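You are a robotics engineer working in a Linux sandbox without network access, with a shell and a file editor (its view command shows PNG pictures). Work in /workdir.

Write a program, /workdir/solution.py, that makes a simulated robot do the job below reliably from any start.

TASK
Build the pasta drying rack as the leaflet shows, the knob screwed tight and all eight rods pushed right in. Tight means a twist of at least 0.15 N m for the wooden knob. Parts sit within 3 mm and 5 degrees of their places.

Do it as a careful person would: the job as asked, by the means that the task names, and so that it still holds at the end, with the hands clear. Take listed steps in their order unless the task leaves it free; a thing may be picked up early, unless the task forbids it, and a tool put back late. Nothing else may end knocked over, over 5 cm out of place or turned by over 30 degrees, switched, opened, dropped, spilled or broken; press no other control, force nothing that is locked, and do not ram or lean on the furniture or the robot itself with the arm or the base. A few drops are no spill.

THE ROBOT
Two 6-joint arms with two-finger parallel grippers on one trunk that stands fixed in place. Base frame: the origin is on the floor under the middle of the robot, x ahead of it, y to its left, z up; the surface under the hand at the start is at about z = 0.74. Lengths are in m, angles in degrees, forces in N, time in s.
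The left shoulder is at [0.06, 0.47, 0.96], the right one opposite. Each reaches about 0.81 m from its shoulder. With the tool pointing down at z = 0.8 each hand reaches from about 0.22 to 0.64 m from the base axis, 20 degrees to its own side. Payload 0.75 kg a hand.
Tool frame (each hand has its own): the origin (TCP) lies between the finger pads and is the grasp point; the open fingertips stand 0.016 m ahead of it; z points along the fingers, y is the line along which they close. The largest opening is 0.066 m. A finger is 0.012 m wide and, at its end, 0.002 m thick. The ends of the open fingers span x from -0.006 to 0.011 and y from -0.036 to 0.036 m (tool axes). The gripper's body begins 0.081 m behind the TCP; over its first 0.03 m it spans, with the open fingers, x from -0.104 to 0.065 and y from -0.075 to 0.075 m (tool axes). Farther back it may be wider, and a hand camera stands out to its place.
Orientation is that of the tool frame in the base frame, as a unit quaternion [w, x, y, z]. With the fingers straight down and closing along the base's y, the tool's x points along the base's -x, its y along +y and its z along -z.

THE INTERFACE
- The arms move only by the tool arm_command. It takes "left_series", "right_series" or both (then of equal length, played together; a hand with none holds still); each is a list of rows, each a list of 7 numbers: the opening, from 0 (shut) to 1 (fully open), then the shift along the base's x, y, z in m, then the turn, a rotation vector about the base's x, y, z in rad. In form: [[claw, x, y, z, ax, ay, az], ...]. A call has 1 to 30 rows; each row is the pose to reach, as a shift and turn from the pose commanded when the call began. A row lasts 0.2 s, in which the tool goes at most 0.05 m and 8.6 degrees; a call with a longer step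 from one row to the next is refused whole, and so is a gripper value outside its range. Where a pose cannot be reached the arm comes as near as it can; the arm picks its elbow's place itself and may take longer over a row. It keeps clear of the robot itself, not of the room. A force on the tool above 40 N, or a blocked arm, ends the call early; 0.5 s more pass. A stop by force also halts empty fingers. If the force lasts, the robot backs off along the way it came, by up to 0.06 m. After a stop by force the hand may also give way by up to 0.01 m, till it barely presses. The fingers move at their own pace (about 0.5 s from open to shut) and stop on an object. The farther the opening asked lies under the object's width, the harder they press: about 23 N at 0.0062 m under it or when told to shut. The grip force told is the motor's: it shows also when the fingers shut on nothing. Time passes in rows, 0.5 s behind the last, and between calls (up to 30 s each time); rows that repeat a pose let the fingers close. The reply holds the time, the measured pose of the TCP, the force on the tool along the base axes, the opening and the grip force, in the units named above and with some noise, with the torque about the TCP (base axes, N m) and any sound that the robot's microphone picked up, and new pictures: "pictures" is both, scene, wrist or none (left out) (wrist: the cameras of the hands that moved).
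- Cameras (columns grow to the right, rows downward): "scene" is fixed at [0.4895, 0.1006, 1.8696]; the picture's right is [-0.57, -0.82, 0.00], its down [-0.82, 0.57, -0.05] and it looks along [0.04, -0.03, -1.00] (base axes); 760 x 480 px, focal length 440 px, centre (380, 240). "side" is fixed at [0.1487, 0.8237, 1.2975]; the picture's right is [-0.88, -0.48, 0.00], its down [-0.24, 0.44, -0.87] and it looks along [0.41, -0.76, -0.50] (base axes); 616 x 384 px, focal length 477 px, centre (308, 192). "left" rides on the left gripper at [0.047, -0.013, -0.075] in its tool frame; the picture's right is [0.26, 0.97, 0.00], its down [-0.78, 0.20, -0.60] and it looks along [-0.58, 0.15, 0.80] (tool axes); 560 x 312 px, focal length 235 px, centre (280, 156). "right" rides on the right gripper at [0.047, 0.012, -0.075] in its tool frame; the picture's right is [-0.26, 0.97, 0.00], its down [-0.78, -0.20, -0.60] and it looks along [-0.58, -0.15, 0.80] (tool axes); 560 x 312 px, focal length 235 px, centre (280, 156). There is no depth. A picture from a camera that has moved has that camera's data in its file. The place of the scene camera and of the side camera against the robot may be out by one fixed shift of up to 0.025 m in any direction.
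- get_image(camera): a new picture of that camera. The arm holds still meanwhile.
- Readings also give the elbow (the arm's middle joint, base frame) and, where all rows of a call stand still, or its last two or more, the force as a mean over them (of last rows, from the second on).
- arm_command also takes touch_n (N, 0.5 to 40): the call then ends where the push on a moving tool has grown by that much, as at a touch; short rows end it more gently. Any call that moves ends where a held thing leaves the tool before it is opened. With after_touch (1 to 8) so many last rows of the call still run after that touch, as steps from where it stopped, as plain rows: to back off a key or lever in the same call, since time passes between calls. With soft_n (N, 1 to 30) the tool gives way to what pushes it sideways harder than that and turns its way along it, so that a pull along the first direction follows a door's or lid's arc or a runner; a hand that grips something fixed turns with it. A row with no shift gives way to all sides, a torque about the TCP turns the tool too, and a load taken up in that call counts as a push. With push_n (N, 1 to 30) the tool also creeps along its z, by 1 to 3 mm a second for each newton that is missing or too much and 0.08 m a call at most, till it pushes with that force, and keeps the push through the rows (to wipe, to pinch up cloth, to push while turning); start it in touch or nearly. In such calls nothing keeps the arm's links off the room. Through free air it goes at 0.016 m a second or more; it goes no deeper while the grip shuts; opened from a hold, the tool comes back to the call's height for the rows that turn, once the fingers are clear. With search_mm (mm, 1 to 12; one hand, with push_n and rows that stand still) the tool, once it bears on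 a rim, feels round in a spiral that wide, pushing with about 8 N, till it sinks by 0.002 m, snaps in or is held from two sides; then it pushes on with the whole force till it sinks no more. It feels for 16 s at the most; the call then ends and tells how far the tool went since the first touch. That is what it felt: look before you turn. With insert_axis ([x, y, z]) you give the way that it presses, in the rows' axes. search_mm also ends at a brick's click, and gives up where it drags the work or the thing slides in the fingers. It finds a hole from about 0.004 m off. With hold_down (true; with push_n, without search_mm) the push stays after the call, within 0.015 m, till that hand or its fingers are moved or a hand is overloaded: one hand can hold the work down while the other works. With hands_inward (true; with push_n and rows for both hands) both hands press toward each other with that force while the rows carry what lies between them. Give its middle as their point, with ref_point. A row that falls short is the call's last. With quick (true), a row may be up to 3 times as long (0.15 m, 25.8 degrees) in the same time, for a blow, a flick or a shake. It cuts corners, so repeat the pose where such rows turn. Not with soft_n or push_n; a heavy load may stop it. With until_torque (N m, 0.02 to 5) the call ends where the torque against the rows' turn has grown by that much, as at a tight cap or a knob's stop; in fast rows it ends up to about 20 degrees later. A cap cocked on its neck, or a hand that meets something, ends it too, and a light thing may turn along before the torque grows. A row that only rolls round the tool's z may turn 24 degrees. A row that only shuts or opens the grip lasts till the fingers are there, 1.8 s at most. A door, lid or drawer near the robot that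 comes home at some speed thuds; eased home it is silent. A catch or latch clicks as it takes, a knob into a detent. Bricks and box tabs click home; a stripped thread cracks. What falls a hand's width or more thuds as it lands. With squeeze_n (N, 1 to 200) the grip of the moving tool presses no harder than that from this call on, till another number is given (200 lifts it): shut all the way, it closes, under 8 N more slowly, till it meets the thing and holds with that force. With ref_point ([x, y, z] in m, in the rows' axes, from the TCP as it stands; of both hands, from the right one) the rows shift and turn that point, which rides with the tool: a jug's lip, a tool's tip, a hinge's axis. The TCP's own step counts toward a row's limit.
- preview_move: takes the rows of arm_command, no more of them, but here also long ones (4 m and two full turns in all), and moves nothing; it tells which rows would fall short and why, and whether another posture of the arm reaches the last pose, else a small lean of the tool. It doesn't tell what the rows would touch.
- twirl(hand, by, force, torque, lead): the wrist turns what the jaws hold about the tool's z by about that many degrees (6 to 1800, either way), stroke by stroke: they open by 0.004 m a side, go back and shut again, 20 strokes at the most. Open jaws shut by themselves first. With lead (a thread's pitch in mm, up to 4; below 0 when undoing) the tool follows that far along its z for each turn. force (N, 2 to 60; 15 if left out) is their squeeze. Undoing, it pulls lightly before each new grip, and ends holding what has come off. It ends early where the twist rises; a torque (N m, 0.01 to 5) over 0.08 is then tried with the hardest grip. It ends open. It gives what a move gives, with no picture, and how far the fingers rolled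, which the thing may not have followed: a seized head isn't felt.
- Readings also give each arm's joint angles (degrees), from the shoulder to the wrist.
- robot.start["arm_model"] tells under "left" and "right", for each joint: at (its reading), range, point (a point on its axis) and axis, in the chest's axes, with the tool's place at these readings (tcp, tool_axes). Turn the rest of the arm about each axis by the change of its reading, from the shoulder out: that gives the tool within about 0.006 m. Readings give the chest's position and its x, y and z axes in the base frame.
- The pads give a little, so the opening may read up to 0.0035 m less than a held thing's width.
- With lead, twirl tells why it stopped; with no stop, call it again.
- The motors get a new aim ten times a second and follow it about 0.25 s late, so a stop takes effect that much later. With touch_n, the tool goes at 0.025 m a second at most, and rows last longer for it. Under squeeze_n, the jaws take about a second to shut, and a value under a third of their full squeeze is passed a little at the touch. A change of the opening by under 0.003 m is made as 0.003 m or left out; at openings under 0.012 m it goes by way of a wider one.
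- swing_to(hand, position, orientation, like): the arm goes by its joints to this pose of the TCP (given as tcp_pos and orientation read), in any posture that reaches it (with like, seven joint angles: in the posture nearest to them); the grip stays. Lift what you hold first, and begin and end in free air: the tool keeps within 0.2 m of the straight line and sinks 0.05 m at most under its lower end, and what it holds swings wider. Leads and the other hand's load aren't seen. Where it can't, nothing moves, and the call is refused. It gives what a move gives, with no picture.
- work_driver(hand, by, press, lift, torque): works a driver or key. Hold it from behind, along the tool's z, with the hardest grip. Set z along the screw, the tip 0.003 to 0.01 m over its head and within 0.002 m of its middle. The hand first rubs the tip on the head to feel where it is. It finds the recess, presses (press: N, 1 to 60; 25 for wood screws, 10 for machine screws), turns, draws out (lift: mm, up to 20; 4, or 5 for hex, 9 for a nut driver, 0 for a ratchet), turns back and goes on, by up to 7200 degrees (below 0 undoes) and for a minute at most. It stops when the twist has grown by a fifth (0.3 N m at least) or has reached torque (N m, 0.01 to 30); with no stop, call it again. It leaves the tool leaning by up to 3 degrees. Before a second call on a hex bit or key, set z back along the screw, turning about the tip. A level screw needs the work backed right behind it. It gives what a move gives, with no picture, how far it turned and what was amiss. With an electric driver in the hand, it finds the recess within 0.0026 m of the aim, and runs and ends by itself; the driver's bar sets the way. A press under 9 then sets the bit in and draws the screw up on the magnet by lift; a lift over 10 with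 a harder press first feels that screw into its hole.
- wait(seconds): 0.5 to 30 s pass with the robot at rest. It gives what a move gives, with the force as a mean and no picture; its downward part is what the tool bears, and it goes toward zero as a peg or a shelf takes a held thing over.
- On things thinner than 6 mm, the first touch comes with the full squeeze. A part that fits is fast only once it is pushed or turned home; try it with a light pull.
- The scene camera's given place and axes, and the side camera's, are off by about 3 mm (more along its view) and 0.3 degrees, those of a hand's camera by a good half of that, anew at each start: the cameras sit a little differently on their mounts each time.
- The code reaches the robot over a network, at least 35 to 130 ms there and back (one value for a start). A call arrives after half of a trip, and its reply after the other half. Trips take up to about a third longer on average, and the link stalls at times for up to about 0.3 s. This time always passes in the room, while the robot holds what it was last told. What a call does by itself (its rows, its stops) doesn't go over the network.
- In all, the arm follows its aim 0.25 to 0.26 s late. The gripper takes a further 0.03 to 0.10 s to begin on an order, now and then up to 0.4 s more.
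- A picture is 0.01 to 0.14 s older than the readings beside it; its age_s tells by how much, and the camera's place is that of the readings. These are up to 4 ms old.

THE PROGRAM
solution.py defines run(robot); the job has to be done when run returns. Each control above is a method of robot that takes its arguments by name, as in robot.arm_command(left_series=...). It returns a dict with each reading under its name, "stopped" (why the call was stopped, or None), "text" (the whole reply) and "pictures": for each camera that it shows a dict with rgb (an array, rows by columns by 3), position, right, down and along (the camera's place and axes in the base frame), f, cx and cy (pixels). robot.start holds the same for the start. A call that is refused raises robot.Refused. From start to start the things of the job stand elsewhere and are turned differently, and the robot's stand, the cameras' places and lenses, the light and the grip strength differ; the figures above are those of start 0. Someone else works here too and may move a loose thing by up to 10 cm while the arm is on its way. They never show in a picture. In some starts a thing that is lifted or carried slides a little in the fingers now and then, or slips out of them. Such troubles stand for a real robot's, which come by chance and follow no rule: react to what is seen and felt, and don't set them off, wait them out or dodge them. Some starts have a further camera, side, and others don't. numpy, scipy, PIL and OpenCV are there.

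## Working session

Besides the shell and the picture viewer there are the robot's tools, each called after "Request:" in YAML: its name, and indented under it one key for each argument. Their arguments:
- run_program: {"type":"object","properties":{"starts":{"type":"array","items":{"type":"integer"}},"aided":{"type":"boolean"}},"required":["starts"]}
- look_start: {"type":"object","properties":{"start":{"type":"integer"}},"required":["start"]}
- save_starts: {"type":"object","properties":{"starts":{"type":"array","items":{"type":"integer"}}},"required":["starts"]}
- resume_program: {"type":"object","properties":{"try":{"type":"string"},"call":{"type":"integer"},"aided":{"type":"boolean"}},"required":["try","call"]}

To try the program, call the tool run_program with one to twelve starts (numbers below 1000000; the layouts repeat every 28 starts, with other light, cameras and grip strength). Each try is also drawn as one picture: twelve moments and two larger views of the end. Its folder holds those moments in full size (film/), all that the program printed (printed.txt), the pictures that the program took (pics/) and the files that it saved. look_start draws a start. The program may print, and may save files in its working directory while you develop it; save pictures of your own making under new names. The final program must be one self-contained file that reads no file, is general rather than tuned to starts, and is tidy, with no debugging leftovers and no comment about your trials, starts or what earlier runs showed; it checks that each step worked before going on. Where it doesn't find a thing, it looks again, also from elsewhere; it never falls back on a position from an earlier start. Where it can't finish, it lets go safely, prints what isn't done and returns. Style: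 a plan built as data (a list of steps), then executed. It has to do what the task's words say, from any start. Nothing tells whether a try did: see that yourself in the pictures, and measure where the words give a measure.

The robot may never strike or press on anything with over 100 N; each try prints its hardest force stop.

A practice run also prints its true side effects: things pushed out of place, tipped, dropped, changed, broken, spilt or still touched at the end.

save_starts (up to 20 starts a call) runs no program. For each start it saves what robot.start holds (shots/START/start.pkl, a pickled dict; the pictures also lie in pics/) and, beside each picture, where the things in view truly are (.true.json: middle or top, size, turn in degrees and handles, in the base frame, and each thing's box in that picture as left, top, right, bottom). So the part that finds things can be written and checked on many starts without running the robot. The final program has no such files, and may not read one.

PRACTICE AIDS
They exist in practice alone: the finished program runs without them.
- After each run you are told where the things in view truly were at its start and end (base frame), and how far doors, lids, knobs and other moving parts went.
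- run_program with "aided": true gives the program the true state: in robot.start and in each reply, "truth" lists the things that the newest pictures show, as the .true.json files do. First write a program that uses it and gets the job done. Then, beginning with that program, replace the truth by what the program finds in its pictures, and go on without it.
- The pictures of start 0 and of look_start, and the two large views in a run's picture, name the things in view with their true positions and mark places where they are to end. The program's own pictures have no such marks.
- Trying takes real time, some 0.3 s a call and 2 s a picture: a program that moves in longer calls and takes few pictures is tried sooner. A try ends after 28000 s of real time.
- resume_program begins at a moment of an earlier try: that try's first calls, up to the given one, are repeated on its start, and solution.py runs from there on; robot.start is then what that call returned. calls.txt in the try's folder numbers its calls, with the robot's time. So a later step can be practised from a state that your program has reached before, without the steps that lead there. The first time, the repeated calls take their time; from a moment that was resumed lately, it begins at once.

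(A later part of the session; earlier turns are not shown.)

```bash
cd /workdir; ls -la . dev dev/src; wc -l dev/src/*.py; cat dev/mk.py dev/load.py dev/devlog.py
```

```text
.:
total 124
drwxr-xr-x  7 agent agent  4096 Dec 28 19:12 .
drwxr-xr-x 22 root  root   4096 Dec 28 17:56 ..
drwxr-xr-x  4 agent agent  4096 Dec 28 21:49 dev
drwxr-xr-x  2 agent agent  4096 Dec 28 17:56 pics
drwxr-xr-x 29 agent agent  4096 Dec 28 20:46 runs
drwxr-xr-x 70 agent agent  4096 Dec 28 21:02 shots
-rw-r--r--  1 agent agent 89513 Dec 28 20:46 solution.py
drwxr-xr-x  3 agent agent  4096 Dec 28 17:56 start0

dev:
total 580
drwxr-xr-x 4 agent agent   4096 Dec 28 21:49 .
drwxr-xr-x 7 agent agent   4096 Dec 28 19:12 ..
-rw-r--r-- 1 agent agent 131712 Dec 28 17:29 cal0.pkl
-rw-r--r-- 1 agent agent   2779 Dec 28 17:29 cal0.py
-rw-r--r-- 1 agent agent   1904 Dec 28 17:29 cal1.py
-rw-r--r-- 1 agent agent   1081 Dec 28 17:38 cal2.pkl
-rw-r--r-- 1 agent agent   4470 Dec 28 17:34 cal2.py
-rw-r--r-- 1 agent agent   1840 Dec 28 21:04 col.py
-rw-r--r-- 1 agent agent   4601 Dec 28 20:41 common.py
-rw-r--r-- 1 agent agent   5803 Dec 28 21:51 devlog.py
-rw-r--r-- 1 agent agent   1741 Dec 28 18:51 dims.py
-rw-r--r-- 1 agent agent   1457 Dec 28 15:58 e1.py
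-rw-r--r-- 1 agent agent   1311 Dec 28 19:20 e10.py
-rw-r--r-- 1 agent agent   1584 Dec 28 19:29 e11.py
-rw-r--r-- 1 agent agent   1453 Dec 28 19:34 e12.py
-rw-r--r-- 1 agent agent    895 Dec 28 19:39 e13.py
-rw-r--r-- 1 agent agent   1333 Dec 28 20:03 e14.py
-rw-r--r-- 1 agent agent    873 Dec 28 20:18 e15.py
-rw-r--r-- 1 agent agent   1603 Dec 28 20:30 e16.py
-rw-r--r-- 1 agent agent   1691 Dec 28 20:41 e17.py
-rw-r--r-- 1 agent agent   1248 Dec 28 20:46 e18.py
-rw-r--r-- 1 agent agent   1006 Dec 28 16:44 e2.py
-rw-r--r-- 1 agent agent   1585 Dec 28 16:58 e3.py
-rw-r--r-- 1 agent agent   1473 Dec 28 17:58 e4.py
-rw-r--r-- 1 agent agent    891 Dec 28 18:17 e5.py
-rw-r--r-- 1 agent agent   1992 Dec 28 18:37 e6.py
-rw-r--r-- 1 agent agent   1749 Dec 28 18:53 e7.py
-rw-r--r-- 1 agent agent   2628 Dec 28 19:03 e8.py
-rw-r--r-- 1 agent agent   1391 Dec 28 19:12 e9.py
-rw-r--r-- 1 agent agent   5354 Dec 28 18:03 fing.pkl
-rw-r--r-- 1 agent agent   3374 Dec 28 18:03 fing.py
-rw-r--r-- 1 agent agent   1070 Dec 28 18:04 fing2.py
-rw-r--r-- 1 agent agent    345 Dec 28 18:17 fits.py
-rw-r--r-- 1 agent agent   1613 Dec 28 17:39 fr.py
-rw-r--r-- 1 agent agent 220936 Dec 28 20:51 fr2.pkl
-rw-r--r-- 1 agent agent   1995 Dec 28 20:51 fr2.py
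-rw-r--r-- 1 agent agent   3941 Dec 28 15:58 kin0.py
-rw-r--r-- 1 agent agent   1116 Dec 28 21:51 load.py
-rw-r--r-- 1 agent agent    506 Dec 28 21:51 mk.py
-rw-r--r-- 1 agent agent    556 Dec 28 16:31 mont.py
-rw-r--r-- 1 agent agent    593 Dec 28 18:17 pics.py
-rw-r--r-- 1 agent agent   4678 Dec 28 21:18 posts.pkl
-rw-r--r-- 1 agent agent    565 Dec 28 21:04 rect.py
drwxr-xr-x 2 agent agent   4096 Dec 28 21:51 src
drwxr-xr-x 2 agent agent   4096 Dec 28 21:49 src_ctx4
-rw-r--r-- 1 agent agent   1395 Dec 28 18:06 t1.py
-rw-r--r-- 1 agent agent   1938 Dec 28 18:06 t2.py
-rw-r--r-- 1 agent agent   3021 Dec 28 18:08 t3.py
-rw-r--r-- 1 agent agent    783 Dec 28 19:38 t4.py
-rw-r--r-- 1 agent agent   1124 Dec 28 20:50 t5.py
-rw-r--r-- 1 agent agent   1867 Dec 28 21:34 t6.py
-rw-r--r-- 1 agent agent    734 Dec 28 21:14 t7.py
-rw-r--r-- 1 agent agent   1178 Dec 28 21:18 t8.py
-rw-r--r-- 1 agent agent    610 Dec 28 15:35 tab.py
-rw-r--r-- 1 agent agent   1950 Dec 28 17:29 v0.py

dev/src:
total 152
drwxr-xr-x 2 agent agent  4096 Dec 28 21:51 .
drwxr-xr-x 4 agent agent  4096 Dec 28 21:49 ..
-rw-r--r-- 1 agent agent  2508 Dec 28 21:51 00_base.py
-rw-r--r-- 1 agent agent 11541 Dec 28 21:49 10_arm.py
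-rw-r--r-- 1 agent agent  7879 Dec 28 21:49 20_shapes.py
-rw-r--r-- 1 agent agent 12711 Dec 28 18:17 30_fit.py
-rw-r--r-- 1 agent agent  8631 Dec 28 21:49 35_space.py
-rw-r--r-- 1 agent agent 10490 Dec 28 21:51 40_world.py
-rw-r--r-- 1 agent agent  8244 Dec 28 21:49 45_search.py
-rw-r--r-- 1 agent agent  6277 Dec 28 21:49 50_calibrate.py
-rw-r--r-- 1 agent agent  6110 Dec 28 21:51 55_lookout.py
-rw-r--r-- 1 agent agent  8581 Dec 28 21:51 60_hands.py
-rw-r--r-- 1 agent agent 13156 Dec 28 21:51 65_join.py
-rw-r--r-- 1 agent agent 16787 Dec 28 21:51 70_rack.py
-rw-r--r-- 1 agent agent    60 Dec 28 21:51 90_run.py
   108 dev/src/00_base.py
   260 dev/src/10_arm.py
   153 dev/src/20_shapes.py
   242 dev/src/30_fit.py
   175 dev/src/35_space.py
   203 dev/src/40_world.py
   135 dev/src/45_search.py
   114 dev/src/50_calibrate.py
   113 dev/src/55_lookout.py
   161 dev/src/60_hands.py
   239 dev/src/65_join.py
   322 dev/src/70_rack.py
     4 dev/src/90_run.py
  2229 total
# mk.py exp [run call] -> solution.py
import sys,glob,pickle
s=''.join(open(f).read() for f in sorted(glob.glob('/workdir/dev/src/*.py')) if '90_' not in f)+open('/workdir/dev/devlog.py').read()
if len(sys.argv)>2:
    S=pickle.load(open(sorted(glob.glob(f'/workdir/runs/{sys.argv[2]}*'))[0]+'/states.pkl','rb')); c=int(sys.argv[3])
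    s+='RESUME = '+repr({**S[c],'call':c})+'\n'
s+=open(f'/workdir/dev/{sys.argv[1]}.py').read(); compile(s,'solution.py','exec'); open('/workdir/solution.py','w').write(s)
import glob,sys
for _f in sorted(glob.glob('/workdir/dev/src/[0-8]*.py'))+['/workdir/dev/devlog.py']: exec(compile(open(_f).read(),_f,'exec'))
import json
def note(*a): print(*a)
def dec(p):
    if 'rgb' not in p: p['rgb']=cv2.imdecode(np.frombuffer(p['png'],np.uint8),1)
    return p
def sheet(ims,cols,out='/workdir/pics/m1.png'):
    h=max(i.shape[0] for i in ims);w=max(i.shape[1] for i in ims);S=np.zeros((h*((len(ims)+cols-1)//cols),w*cols,3),np.uint8)
    for k,i in enumerate(ims): S[k//cols*h:k//cols*h+i.shape[0],k%cols*w:k%cols*w+i.shape[1]]=i
    cv2.imwrite(out,S)
class Lk:
    def __init__(s,st): s.reading=dict(st)
def rundir(r): return sorted(glob.glob(f'/workdir/runs/{r}*'))[0]
def getlog(r): return pickle.load(open(rundir(r)+'/log.pkl','rb'))
def world_at(r,c):
    S=pickle.load(open(rundir(r)+'/states.pkl','rb')); L=getlog(r); lk=Lk(L[0][2]); return restore(lk,{**S[c],'call':c}),L
def view_at(W,L,i,cam=None):
    for n,k,r in L[:i+1]: W.link.reading.update(r)
    cam=cam or L[i][1].get('camera') or list(L[i][2]['pictures'])[0]
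    return W.view(Shot(W,cam,dec(L[i][2]['pictures'][cam])))


# ---- development logging (not part of the final program)
import pickle, time, traceback, os, base64, zlib
np.set_printoptions(precision=2, suppress=True, linewidth=200)
LOG = []
_TXT = []
_FITS = []
def note(*a):
    _TXT.append(f"[{len(LOG)-1}] " + " ".join(str(x) for x in a))
def draw(fit, i=0, sc=2, crop=None):
    view, camera, bodies = fit.sightings[i]
    px, n, *_ = fit.samples(view, camera, bodies, 3)
    im = cv2.resize(view.image.clip(0, 255).astype(np.uint8)[..., ::-1], None, fx=sc, fy=sc, interpolation=cv2.INTER_CUBIC)
    if len(px):
        d, c = view.find_edges(px, n, 2)
        for p, dd, cc in zip(px, d, c):
            cv2.circle(im, tuple(np.round((p + .5) * sc - .5).astype(int)), 0 if sc < 2 else 1, (0, 255, 0) if cc > .4 and abs(dd) < .8 else (255, 0, 255), -1)
        if crop:
            m = np.clip((px.mean(0) * sc - np.array(crop) / 2), 0, np.array(im.shape[1::-1]) - crop).astype(int); im = im[m[1]:m[1] + crop[1], m[0]:m[0] + crop[0]]
    elif crop: im = im[:crop[1], :crop[0]]
    return im
def keep_fit(fit, tag):
    for i in range(len(fit.sightings)):
        im = draw(fit, i, 2); cv2.putText(im, f'{len(LOG)-1} {tag}', (5, 30), 0, 1, (0, 255, 255), 2)
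        _FITS.append((len(LOG) - 1, tag, cv2.imencode('.jpg', im, [cv2.IMWRITE_JPEG_QUALITY, 60])[1].tobytes()))
class Recorder:
    def __init__(s, robot):
        s._r = robot; s.start = robot.start; s.Refused = robot.Refused
        LOG.append(('start', {}, s._slim(robot.start)))
    def _slim(s, r):
        r = dict(r)
        r['pictures'] = {k: {**{a: b for a, b in v.items() if a != 'rgb'}, 'png': cv2.imencode('.webp', v['rgb'], [cv2.IMWRITE_WEBP_QUALITY, 93])[1].tobytes()} for k, v in r.get('pictures', {}).items()}
        return r
    def __getattr__(s, name):
        def f(**k):
            r = getattr(s._r, name)(**k); LOG.append((name, k, s._slim(r)))
            if r.get('stopped'): note('STOP', name, r['stopped'])
            return r
        return f
def _flat(o):
    if isinstance(o, Pose): return ('P', o.p.tolist(), o.R.tolist())
    if isinstance(o, np.ndarray): return ('A', o.tolist())
    if isinstance(o, Arm): return ('arm', o.name)
    if isinstance(o, Thing): return ('thing', o.name)
    if isinstance(o, dict): return ('D', [(_flat(k), _flat(v)) for k, v in o.items()])
    if isinstance(o, (list, tuple)): return ('L', [_flat(v) for v in o])
    return ('V', o.item() if isinstance(o, np.generic) else o)
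def _unflat(t, W):
    k = t[0]
    return Pose(t[1], t[2]) if k == 'P' else np.array(t[1]) if k == 'A' else W.arms[t[1]] if k == 'arm' else W.things[t[1]] if k == 'thing' else \
        {_unflat(a, W): _unflat(b, W) for a, b in t[1]} if k == 'D' else [_unflat(v, W) for v in t[1]] if k == 'L' else t[1]
STATES = {}
def checkpoint(W, tag):
    skip = ('link', 'chain', 'shape', 'arms', 'things')
    f = lambda o: {k: _flat(v) for k, v in vars(o).items() if k not in skip}
    STATES[len(LOG) - 1 + CALL0[0]] = dict(tag=tag, world=f(W), arms={h: f(a) for h, a in W.arms.items()}, things={n: f(t) for n, t in W.things.items()},
                                model={k: W.link.reading[k] for k in ('arm_model', 'chest position')})
    note('CHECKPOINT', tag, len(LOG) - 1 + CALL0[0]); open('notes.txt', 'w').write("\n".join(_TXT) + "\n")
CALL0 = [0]
def restore(link, S):
    CALL0[0] = S['call']; link.reading.update(S['model'])
    W = World.__new__(World); W.link = link; W.arms = {h: Arm(link, h) for h in HANDS}; W.things = {n: Thing(n, Pose()) for n in S['things']}
    for o, d in [(W, S['world'])] + [(W.arms[h], S['arms'][h]) for h in HANDS] + [(W.things[n], d) for n, d in S['things'].items()]:
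        for k, v in d.items():
            if k != 'arm': setattr(o, k, _unflat(v, W))
    return W
def truth_things(T):
    out = {}; rods = []
    for t in T:
        n = t['name']; p = np.array(t['centre']); R = rz(t['yaw'] * DEG)
        if n in ('rod rest', 'post holder'): continue
        if n == 'rod': rods.append(Pose(p, R @ rx(np.pi / 2))); continue
        n = {'marble foot': 'foot', 'square post': 'post', 'green spacer': 'spacer', 'wooden knob': 'knob'}.get(n, n)
        p[2] = .77 if n == 'post' else .74; out[n] = Pose(p, R)
    if 'post' in out: out['holder'] = out['post'].shifted(-.03 * UP)
    rods.sort(key=lambda P: -P.p[1])
    for i, P in enumerate(rods): out[f'rod {i+1}'] = P
    for i in range(len(rods) // 4):
        g = rods[4 * i:4 * i + 4]; out[f'rest {i+1}'] = Pose(np.mean([P.p for P in g], 0) * (1, 1, 0) + .74 * UP, rz(heading(g[0].R[:, 2])))
    return out
def truth_of(W, name):
    n = {'foot': 'marble foot', 'post': 'square post', 'spacer': 'green spacer', 'knob': 'wooden knob'}.get(name, name.rstrip('0123456789 '))
    c = [t for t in W.link.reading.get('truth', []) if t['name'] == n]
    t = min(c, key=lambda t: norm(t['centre'] - W.things[name].pose.p)) if c else None
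    return t and (t['centre'], t['yaw'], t['tilt'])
SERVO = []
def servo_log(arm, path, way, turned, free):
    SERVO.append((len(LOG) - 1, arm.name, free, np.array(path[-3:]), len(path), way, turned, arm.q, arm.force.copy(), arm.trim[1].copy(), arm.trim[-1].copy(), arm.zero.copy()))
def save_log():
    pickle.dump(SERVO, open('servo.pkl', 'wb'))
    pickle.dump(LOG, open('log.pkl', 'wb')); open('notes.txt', 'w').write("\n".join(_TXT) + "\n")
    pickle.dump(STATES, open('states.pkl', 'wb')); pickle.dump(_FITS, open('fits.pkl', 'wb'))
def run(robot):
    t0 = time.time(); link = Link(Recorder(robot))
    try:
        experiment(restore(link, RESUME) if RESUME else World(link))
    except Exception:
        note(traceback.format_exc()); print(traceback.format_exc()[-600:])
    finally:
        note('real', round(time.time() - t0), 'cpu', round(time.process_time()), 'sim', link.reading['time_s']); save_log()
RESUME = None
```

```bash
cd /workdir/dev/src; cat 00_base.py 10_arm.py
```

```text
import contextlib
import copy
import functools
import itertools

import cv2
import numpy as np
from scipy.spatial.transform import Rotation

DEG = np.pi / 180
EX, EY, UP = np.eye(3)
HANDS = ("left", "right")


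class Trouble(Exception):
    """A step did not work."""


# ---------------------------------------------------------------- geometry

def rx(a):
    c, s = np.cos(a), np.sin(a)
    return np.array([[1, 0, 0], [0, c, -s], [0, s, c]])


def ry(a):
    c, s = np.cos(a), np.sin(a)
    return np.array([[c, 0, s], [0, 1, 0], [-s, 0, c]])


def rz(a):
    c, s = np.cos(a), np.sin(a)
    return np.array([[c, -s, 0], [s, c, 0], [0, 0, 1]])


def norm(v):
    return float(np.linalg.norm(v))


def unit(v):
    v = np.asarray(v, float)
    return v / np.maximum(np.linalg.norm(v, axis=-1, keepdims=True), 1e-12)


def turn(vector):
    return cv2.Rodrigues(np.asarray(vector, float))[0]


def rotvec(rot):
    return Rotation.from_matrix(rot).as_rotvec()


def wrap(angle, period=2 * np.pi):
    return (angle + period / 2) % period - period / 2


def heading(v):
    return float(np.arctan2(v[1], v[0]))


def skew(v):
    return np.array([[0, -v[2], v[1]], [v[2], 0, -v[0]], [-v[1], v[0], 0]])


class Pose:
    """A place p and axes R."""

    def __init__(self, p=(0, 0, 0), R=None):
        self.p = np.array(p, float)
        self.R = np.eye(3) if R is None else np.array(R, float)

    def __matmul__(self, other):
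        return Pose(self.p + self.R @ other.p, self.R @ other.R)

    def __call__(self, points):
        return np.asarray(points, float) @ self.R.T + self.p

    def local(self, points):
        return (np.asarray(points, float) - self.p) @ self.R

    def inv(self):
        return Pose(-self.p @ self.R, self.R.T)

    def shifted(self, shift):
        return Pose(self.p + shift, self.R)

    def nudged(self, step):
        """Shifted and turned along its own axes."""
        return self @ Pose(step[:3], turn(step[3:]))

    def step_to(self, other):
        return np.r_[self.local(other.p), rotvec(self.R.T @ other.R)]

    def towards(self, other, share):
        return self.nudged(self.step_to(other) * share)

    @property
    def yaw(self):
        return heading(self.R[:, 0])

    @property
    def lean(self):
        return float(np.arccos(np.clip(self.R[2, 2], -1, 1)))


def tool_axes(azimuth, tilt, roll=0.0):
    """Fingers tilted from straight down towards the azimuth; roll 0 has the camera below."""
    return rz(azimuth) @ ry(np.pi - tilt) @ rz(roll)


# ---------------------------------------------------------------- the arms

MOVING_JOINTS = [0, 1, 3, 4, 5, 6]
FULL_OPENING = 0.066
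STIFFNESS = np.array([160, 265, 300, 70, 130, 20])


class Chain:
    """Kinematics of one arm, from the robot's own arm model."""

    def __init__(self, start, hand):
        model = start["arm_model"][hand]
        points = np.array(model["point"]) + np.round(start["chest position"], 3)
        self.shoulder = points[1]
        self.sense = model["axis"][0][2]
        upper = points[3] - points[1]
        self.upper = norm(upper)
        self.fore = norm(points[5] - points[3])
        self.hand = norm(np.array(model["tcp"]) - model["point"][5])
        self.crook = np.arcsin(upper[:2] @ rz(self.sense * model["at"][0] * DEG)[:2, 0] / self.upper)
        self.crook -= model["at"][1] * DEG
        self.low, self.high = np.array(model["range"])[MOVING_JOINTS].T * DEG

    def frames(self, q):
        """The tool's pose, a point on each joint's axis, and the axes."""
        waist = rz(self.sense * q[0])
        elbow = self.shoulder + waist @ ry(q[1] + self.crook)[:, 2] * self.upper
        fore = waist @ ry(q[1] + q[2])
        wrist = elbow + fore[:, 2] * self.fore
        rolled = fore @ rz(self.sense * q[3])
        R = rolled @ ry(q[4]) @ rz(self.sense * q[5])
        points = np.array([self.shoulder, self.shoulder, elbow, wrist, wrist, wrist])
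        axes = np.array([self.sense * UP, waist[:, 1], waist[:, 1], self.sense * fore[:, 2],
                         rolled[:, 1], self.sense * R[:, 2]])
        return Pose(wrist + R[:, 2] * self.hand, R), points, axes

    def pose(self, q):
        return self.frames(q)[0]

    def jacobian(self, q, point):
        _, points, axes = self.frames(q)
        return np.hstack([np.cross(axes, point - points), axes]).T

    def postures(self, pose, margin=0.0):
        """All joint angles that reach the pose."""
        wrist = pose.p - pose.R[:, 2] * self.hand - self.shoulder
        reach = norm(wrist)
        if not 0.1 < reach < self.upper + self.fore - 0.002:
            return []
        azimuth = heading(wrist)
        slope = np.arccos(wrist[2] / reach)
        upper = slope - np.arccos((self.upper ** 2 + reach ** 2 - self.fore ** 2) / (2 * self.upper * reach))
        fore = slope + np.arccos((self.fore ** 2 + reach ** 2 - self.upper ** 2) / (2 * self.fore * reach))
        M = (rz(azimuth) @ ry(fore)).T @ pose.R
        found = []
        for flip in (1, -1):
            q = np.array([self.sense * azimuth, upper - self.crook, fore - upper + self.crook,
                          self.sense * np.arctan2(flip * M[1, 2], flip * M[0, 2]),
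                          flip * np.arccos(np.clip(M[2, 2], -1, 1)),
                          self.sense * np.arctan2(flip * M[2, 1], -flip * M[2, 0])])
            if np.all(q > self.low + margin) and np.all(q < self.high - margin):
                found.append(q)
        return found

    def nearest(self, pose, near):
        found = self.postures(pose)
        return min(found, key=lambda q: np.abs(q - near).max()) if found else None

    def slack(self, q):
        """How far each joint sags under the arm's weight, and half the width of its friction band."""
        pose, points, axes = self.frames(q)
        centres = np.array([0.3 * points[1] + 0.7 * points[2], (points[2] + points[3]) / 2,
                            points[3] + 0.09 * pose.R[:, 2]])
        weights = np.outer([7.8, 6.9, 8.8], -UP)
        shoulder = np.cross(centres - points[1], weights).sum(0) @ axes[1]
        elbow = np.cross(centres[1:] - points[2], weights[1:]).sum(0) @ axes[2]
        sag = np.array([0, 0.19 * shoulder, 0.09 * elbow, 0, 0.05, 0])
        band = np.array([0.17, 0.6 + 0.08 * abs(shoulder), 0.45, 0.42, 0.25, 0.35])
        return sag * DEG, band * DEG


class Arm:
    """One arm, moved in true coordinates: its joints' zero errors, sag and friction are allowed for."""

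    def __init__(self, link, hand):
        self.link, self.name = link, hand
        self.chain = Chain(link.reading, hand)
        self.zero = np.zeros(6)
        self.shift = np.zeros(3)
        self.trim = {1: np.zeros(6), -1: np.zeros(6)}
        self.command = self.read_pose()
        self.grip = 1.0
        self.force = np.zeros(3)
        self.aim = self.q

    def read(self, what):
        return np.array(self.link.reading[f"{self.name}_{what}"], float)

    def read_q(self):
        q = self.read("joint angles")[MOVING_JOINTS] * DEG
        place = self.read("tcp_pos")
        J = self.chain.jacobian(q, place)[:3]
        return q + J.T @ np.linalg.solve(J @ J.T + 0.01 * np.eye(3), place - self.chain.pose(q).p)

    def read_pose(self):
        return self.chain.pose(self.read_q())

    @property
    def q(self):
        return self.read_q() + self.zero

    @property
    def pose(self):
        return self.tool(self.q)

    @property
    def target(self):
        return self.tool(self.aim)

    @property
    def opening(self):
        return float(self.read("opening"))

    def tool(self, q):
        return self.chain.pose(q).shifted(self.shift)

    def correct(self, errors):
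        """Takes in newly found errors of the joints' zeros and of the arm's place."""
        self.zero, self.aim, self.shift = self.zero + errors[:6], self.aim + errors[:6], self.shift + errors[6:]

    def rest(self):
        """Takes where the arm is as where it should be."""
        self.force = np.zeros(3)
        self.swing(self.q)

    def postures(self, pose):
        return self.chain.postures(pose.shifted(-self.shift))

    def solve(self, pose, near=None):
        q = self.chain.nearest(pose.shifted(-self.shift), self.aim if near is None else near)
        if q is None:
            raise Trouble(f"the {self.name} hand cannot reach there")
        return q

    def lead(self, q, way):
        """The joint command that brings the joints to q when they come in the given directions."""
        sag, band = self.chain.slack(q)
        trim = np.where(way > 0, self.trim[1], np.where(way < 0, self.trim[-1], (self.trim[1] + self.trim[-1]) / 2))
        strain = self.force @ self.chain.jacobian(q, self.chain.pose(q).p)[:3] / STIFFNESS if self.force.any() else 0
        return q - self.zero - sag + way * band + trim + strain

    def send(self, commands, **options):
        """Plays joint commands as rows, in as many calls as they need; tells whether a torque ended them."""
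        rows, last = [], self.command
        for pose in map(self.chain.pose, commands):
            step = last.step_to(pose)
            rolling = norm(step[:3]) < 1e-6 and norm(step[3:5]) < 1e-6
            count = int(max(norm(step[:3]) / 0.048, norm(step[3:]) / ((23 if rolling else 8.3) * DEG))) + 1
            rows += [last.towards(pose, (i + 1) / count) for i in range(count)]
            last = pose
        while rows:
            part, rows = rows[:30], rows[30:]
            series = [[self.grip, *(pose.p - self.command.p), *rotvec(pose.R @ self.command.R.T)] for pose in part]
            stop = self.link.call("arm_command", **{self.name + "_series": np.array(series).tolist()}, **options)["stopped"]
            self.command = part[-1]
            if stop:
                self.rest()
                if "torque" in stop and options:
                    return True
                raise Trouble(f"the {self.name} arm was {stop}")
        return False

    def follow(self, path, free=True):
        """Goes through the true joint angles of the path and comes to rest inside the friction band."""
        commands, way, last = [], np.zeros(6), self.q if free else self.aim
        turned = last
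        for q in path:
            ahead = np.where(np.abs(q - last) > 0.03 * DEG, np.sign(q - last), way)
            turned, way, last = np.where(ahead == way, turned, last), ahead, q
            commands.append(self.lead(q, way))
        self.aim = path[-1]
        self.send(commands + commands[-1:] * 2 + [self.lead(self.aim, np.zeros(6))])
        servo_log(self, path, way, turned, free)
        miss = np.clip(self.aim - self.q, -0.5 * DEG, 0.5 * DEG) * free * (np.abs(self.aim - turned) > 0.7 * DEG)
        for side in (1, -1):
            self.trim[side] = np.clip(self.trim[side] + 0.4 * miss * (way == side), -0.7 * DEG, 0.7 * DEG)

    def line(self, pose, pace):
        """Joint angles along the straight way to the pose."""
        begin, path = self.target, [self.aim]
        step = begin.step_to(pose)
        count = int(max(norm(step[:3]) / pace, norm(step[3:]) / (pace * 5))) + 1
        for i in range(count):
            path.append(self.solve(begin.towards(pose, (i + 1) / count), path[-1]))
        if np.abs(np.diff(path, axis=0)).max() > 45 * DEG:
            raise Trouble(f"the {self.name} arm cannot go straight there")
        return path[1:]

    def glide(self, pose, pace=0.01):
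        self.force = np.zeros(3)
        self.follow(self.line(pose, pace))

    def press(self, pose, force=(0, 0, 0), pace=0.003):
        """Glides while in touch with something, leaning on it with the force."""
        self.force = np.array(force, float)
        self.follow(self.line(pose, pace), free=False)

    def settle(self, pose, within, way=None, point=(0, 0, 0), tries=4):
        """Comes to the pose along the way, with a new run-up while the tool's point ends too far to the side."""
        run_up = -0.015 * pose.R[:, 2] if way is None else 0.008 * UP - 0.015 * way
        way = pose.R[:, 2] if way is None else way
        for attempt in range(tries):
            if attempt or norm(self.target.p - pose.p) < 0.008:
                self.glide(pose.shifted(run_up))
            self.glide(pose, 0.005)
            miss = self.pose(point) - pose(point)
            if norm(np.cross(miss, way)) < within and abs(miss @ way) < 2.5 * within:
                break
        note("settle", attempt, miss * 1e3)

    def roll(self, angle, pace, **options):
        """Turns the last joint alone to the angle; tells whether a torque ended the turn."""
        way = np.r_[np.zeros(5), np.sign(angle - self.aim[5])]
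        angles = np.linspace(self.aim[5], angle, int(abs(angle - self.aim[5]) / pace) + 2)[1:]
        path = [np.r_[self.aim[:5], each] for each in angles]
        self.aim = path[-1]
        return self.send([self.lead(q, way) for q in path], **options)

    def set_opening(self, width):
        self.grip = float(np.clip(width / FULL_OPENING, 0, 1))
        if self.link.call("arm_command", **{self.name + "_series": [[self.grip, 0, 0, 0, 0, 0, 0]] * 2})["stopped"]:
            self.rest()

    def swing(self, q):
        """Goes by the joints to the true angles q."""
        command = self.lead(q, np.zeros(6))
        pose = self.chain.pose(command)
        x, y, z, w = Rotation.from_matrix(pose.R).as_quat().tolist()
        like = np.insert(command / DEG, 2, 0.0).tolist()
        reply = self.link.call("swing_to", hand=self.name, position=pose.p.tolist(), orientation=[w, x, y, z], like=like)
        self.command, self.aim = pose, q
        return reply["stopped"]


class Link:
    """The robot, with its newest readings."""

    def __init__(self, robot):
        self.robot = robot
        self.reading = dict(robot.start)

    def call(self, control, **arguments):
        try:
            reply = getattr(self.robot, control)(**arguments)
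        except self.robot.Refused as refusal:
            raise Trouble(f"{control} was refused: {refusal}") from None
        self.reading.update(reply)
        return reply
```

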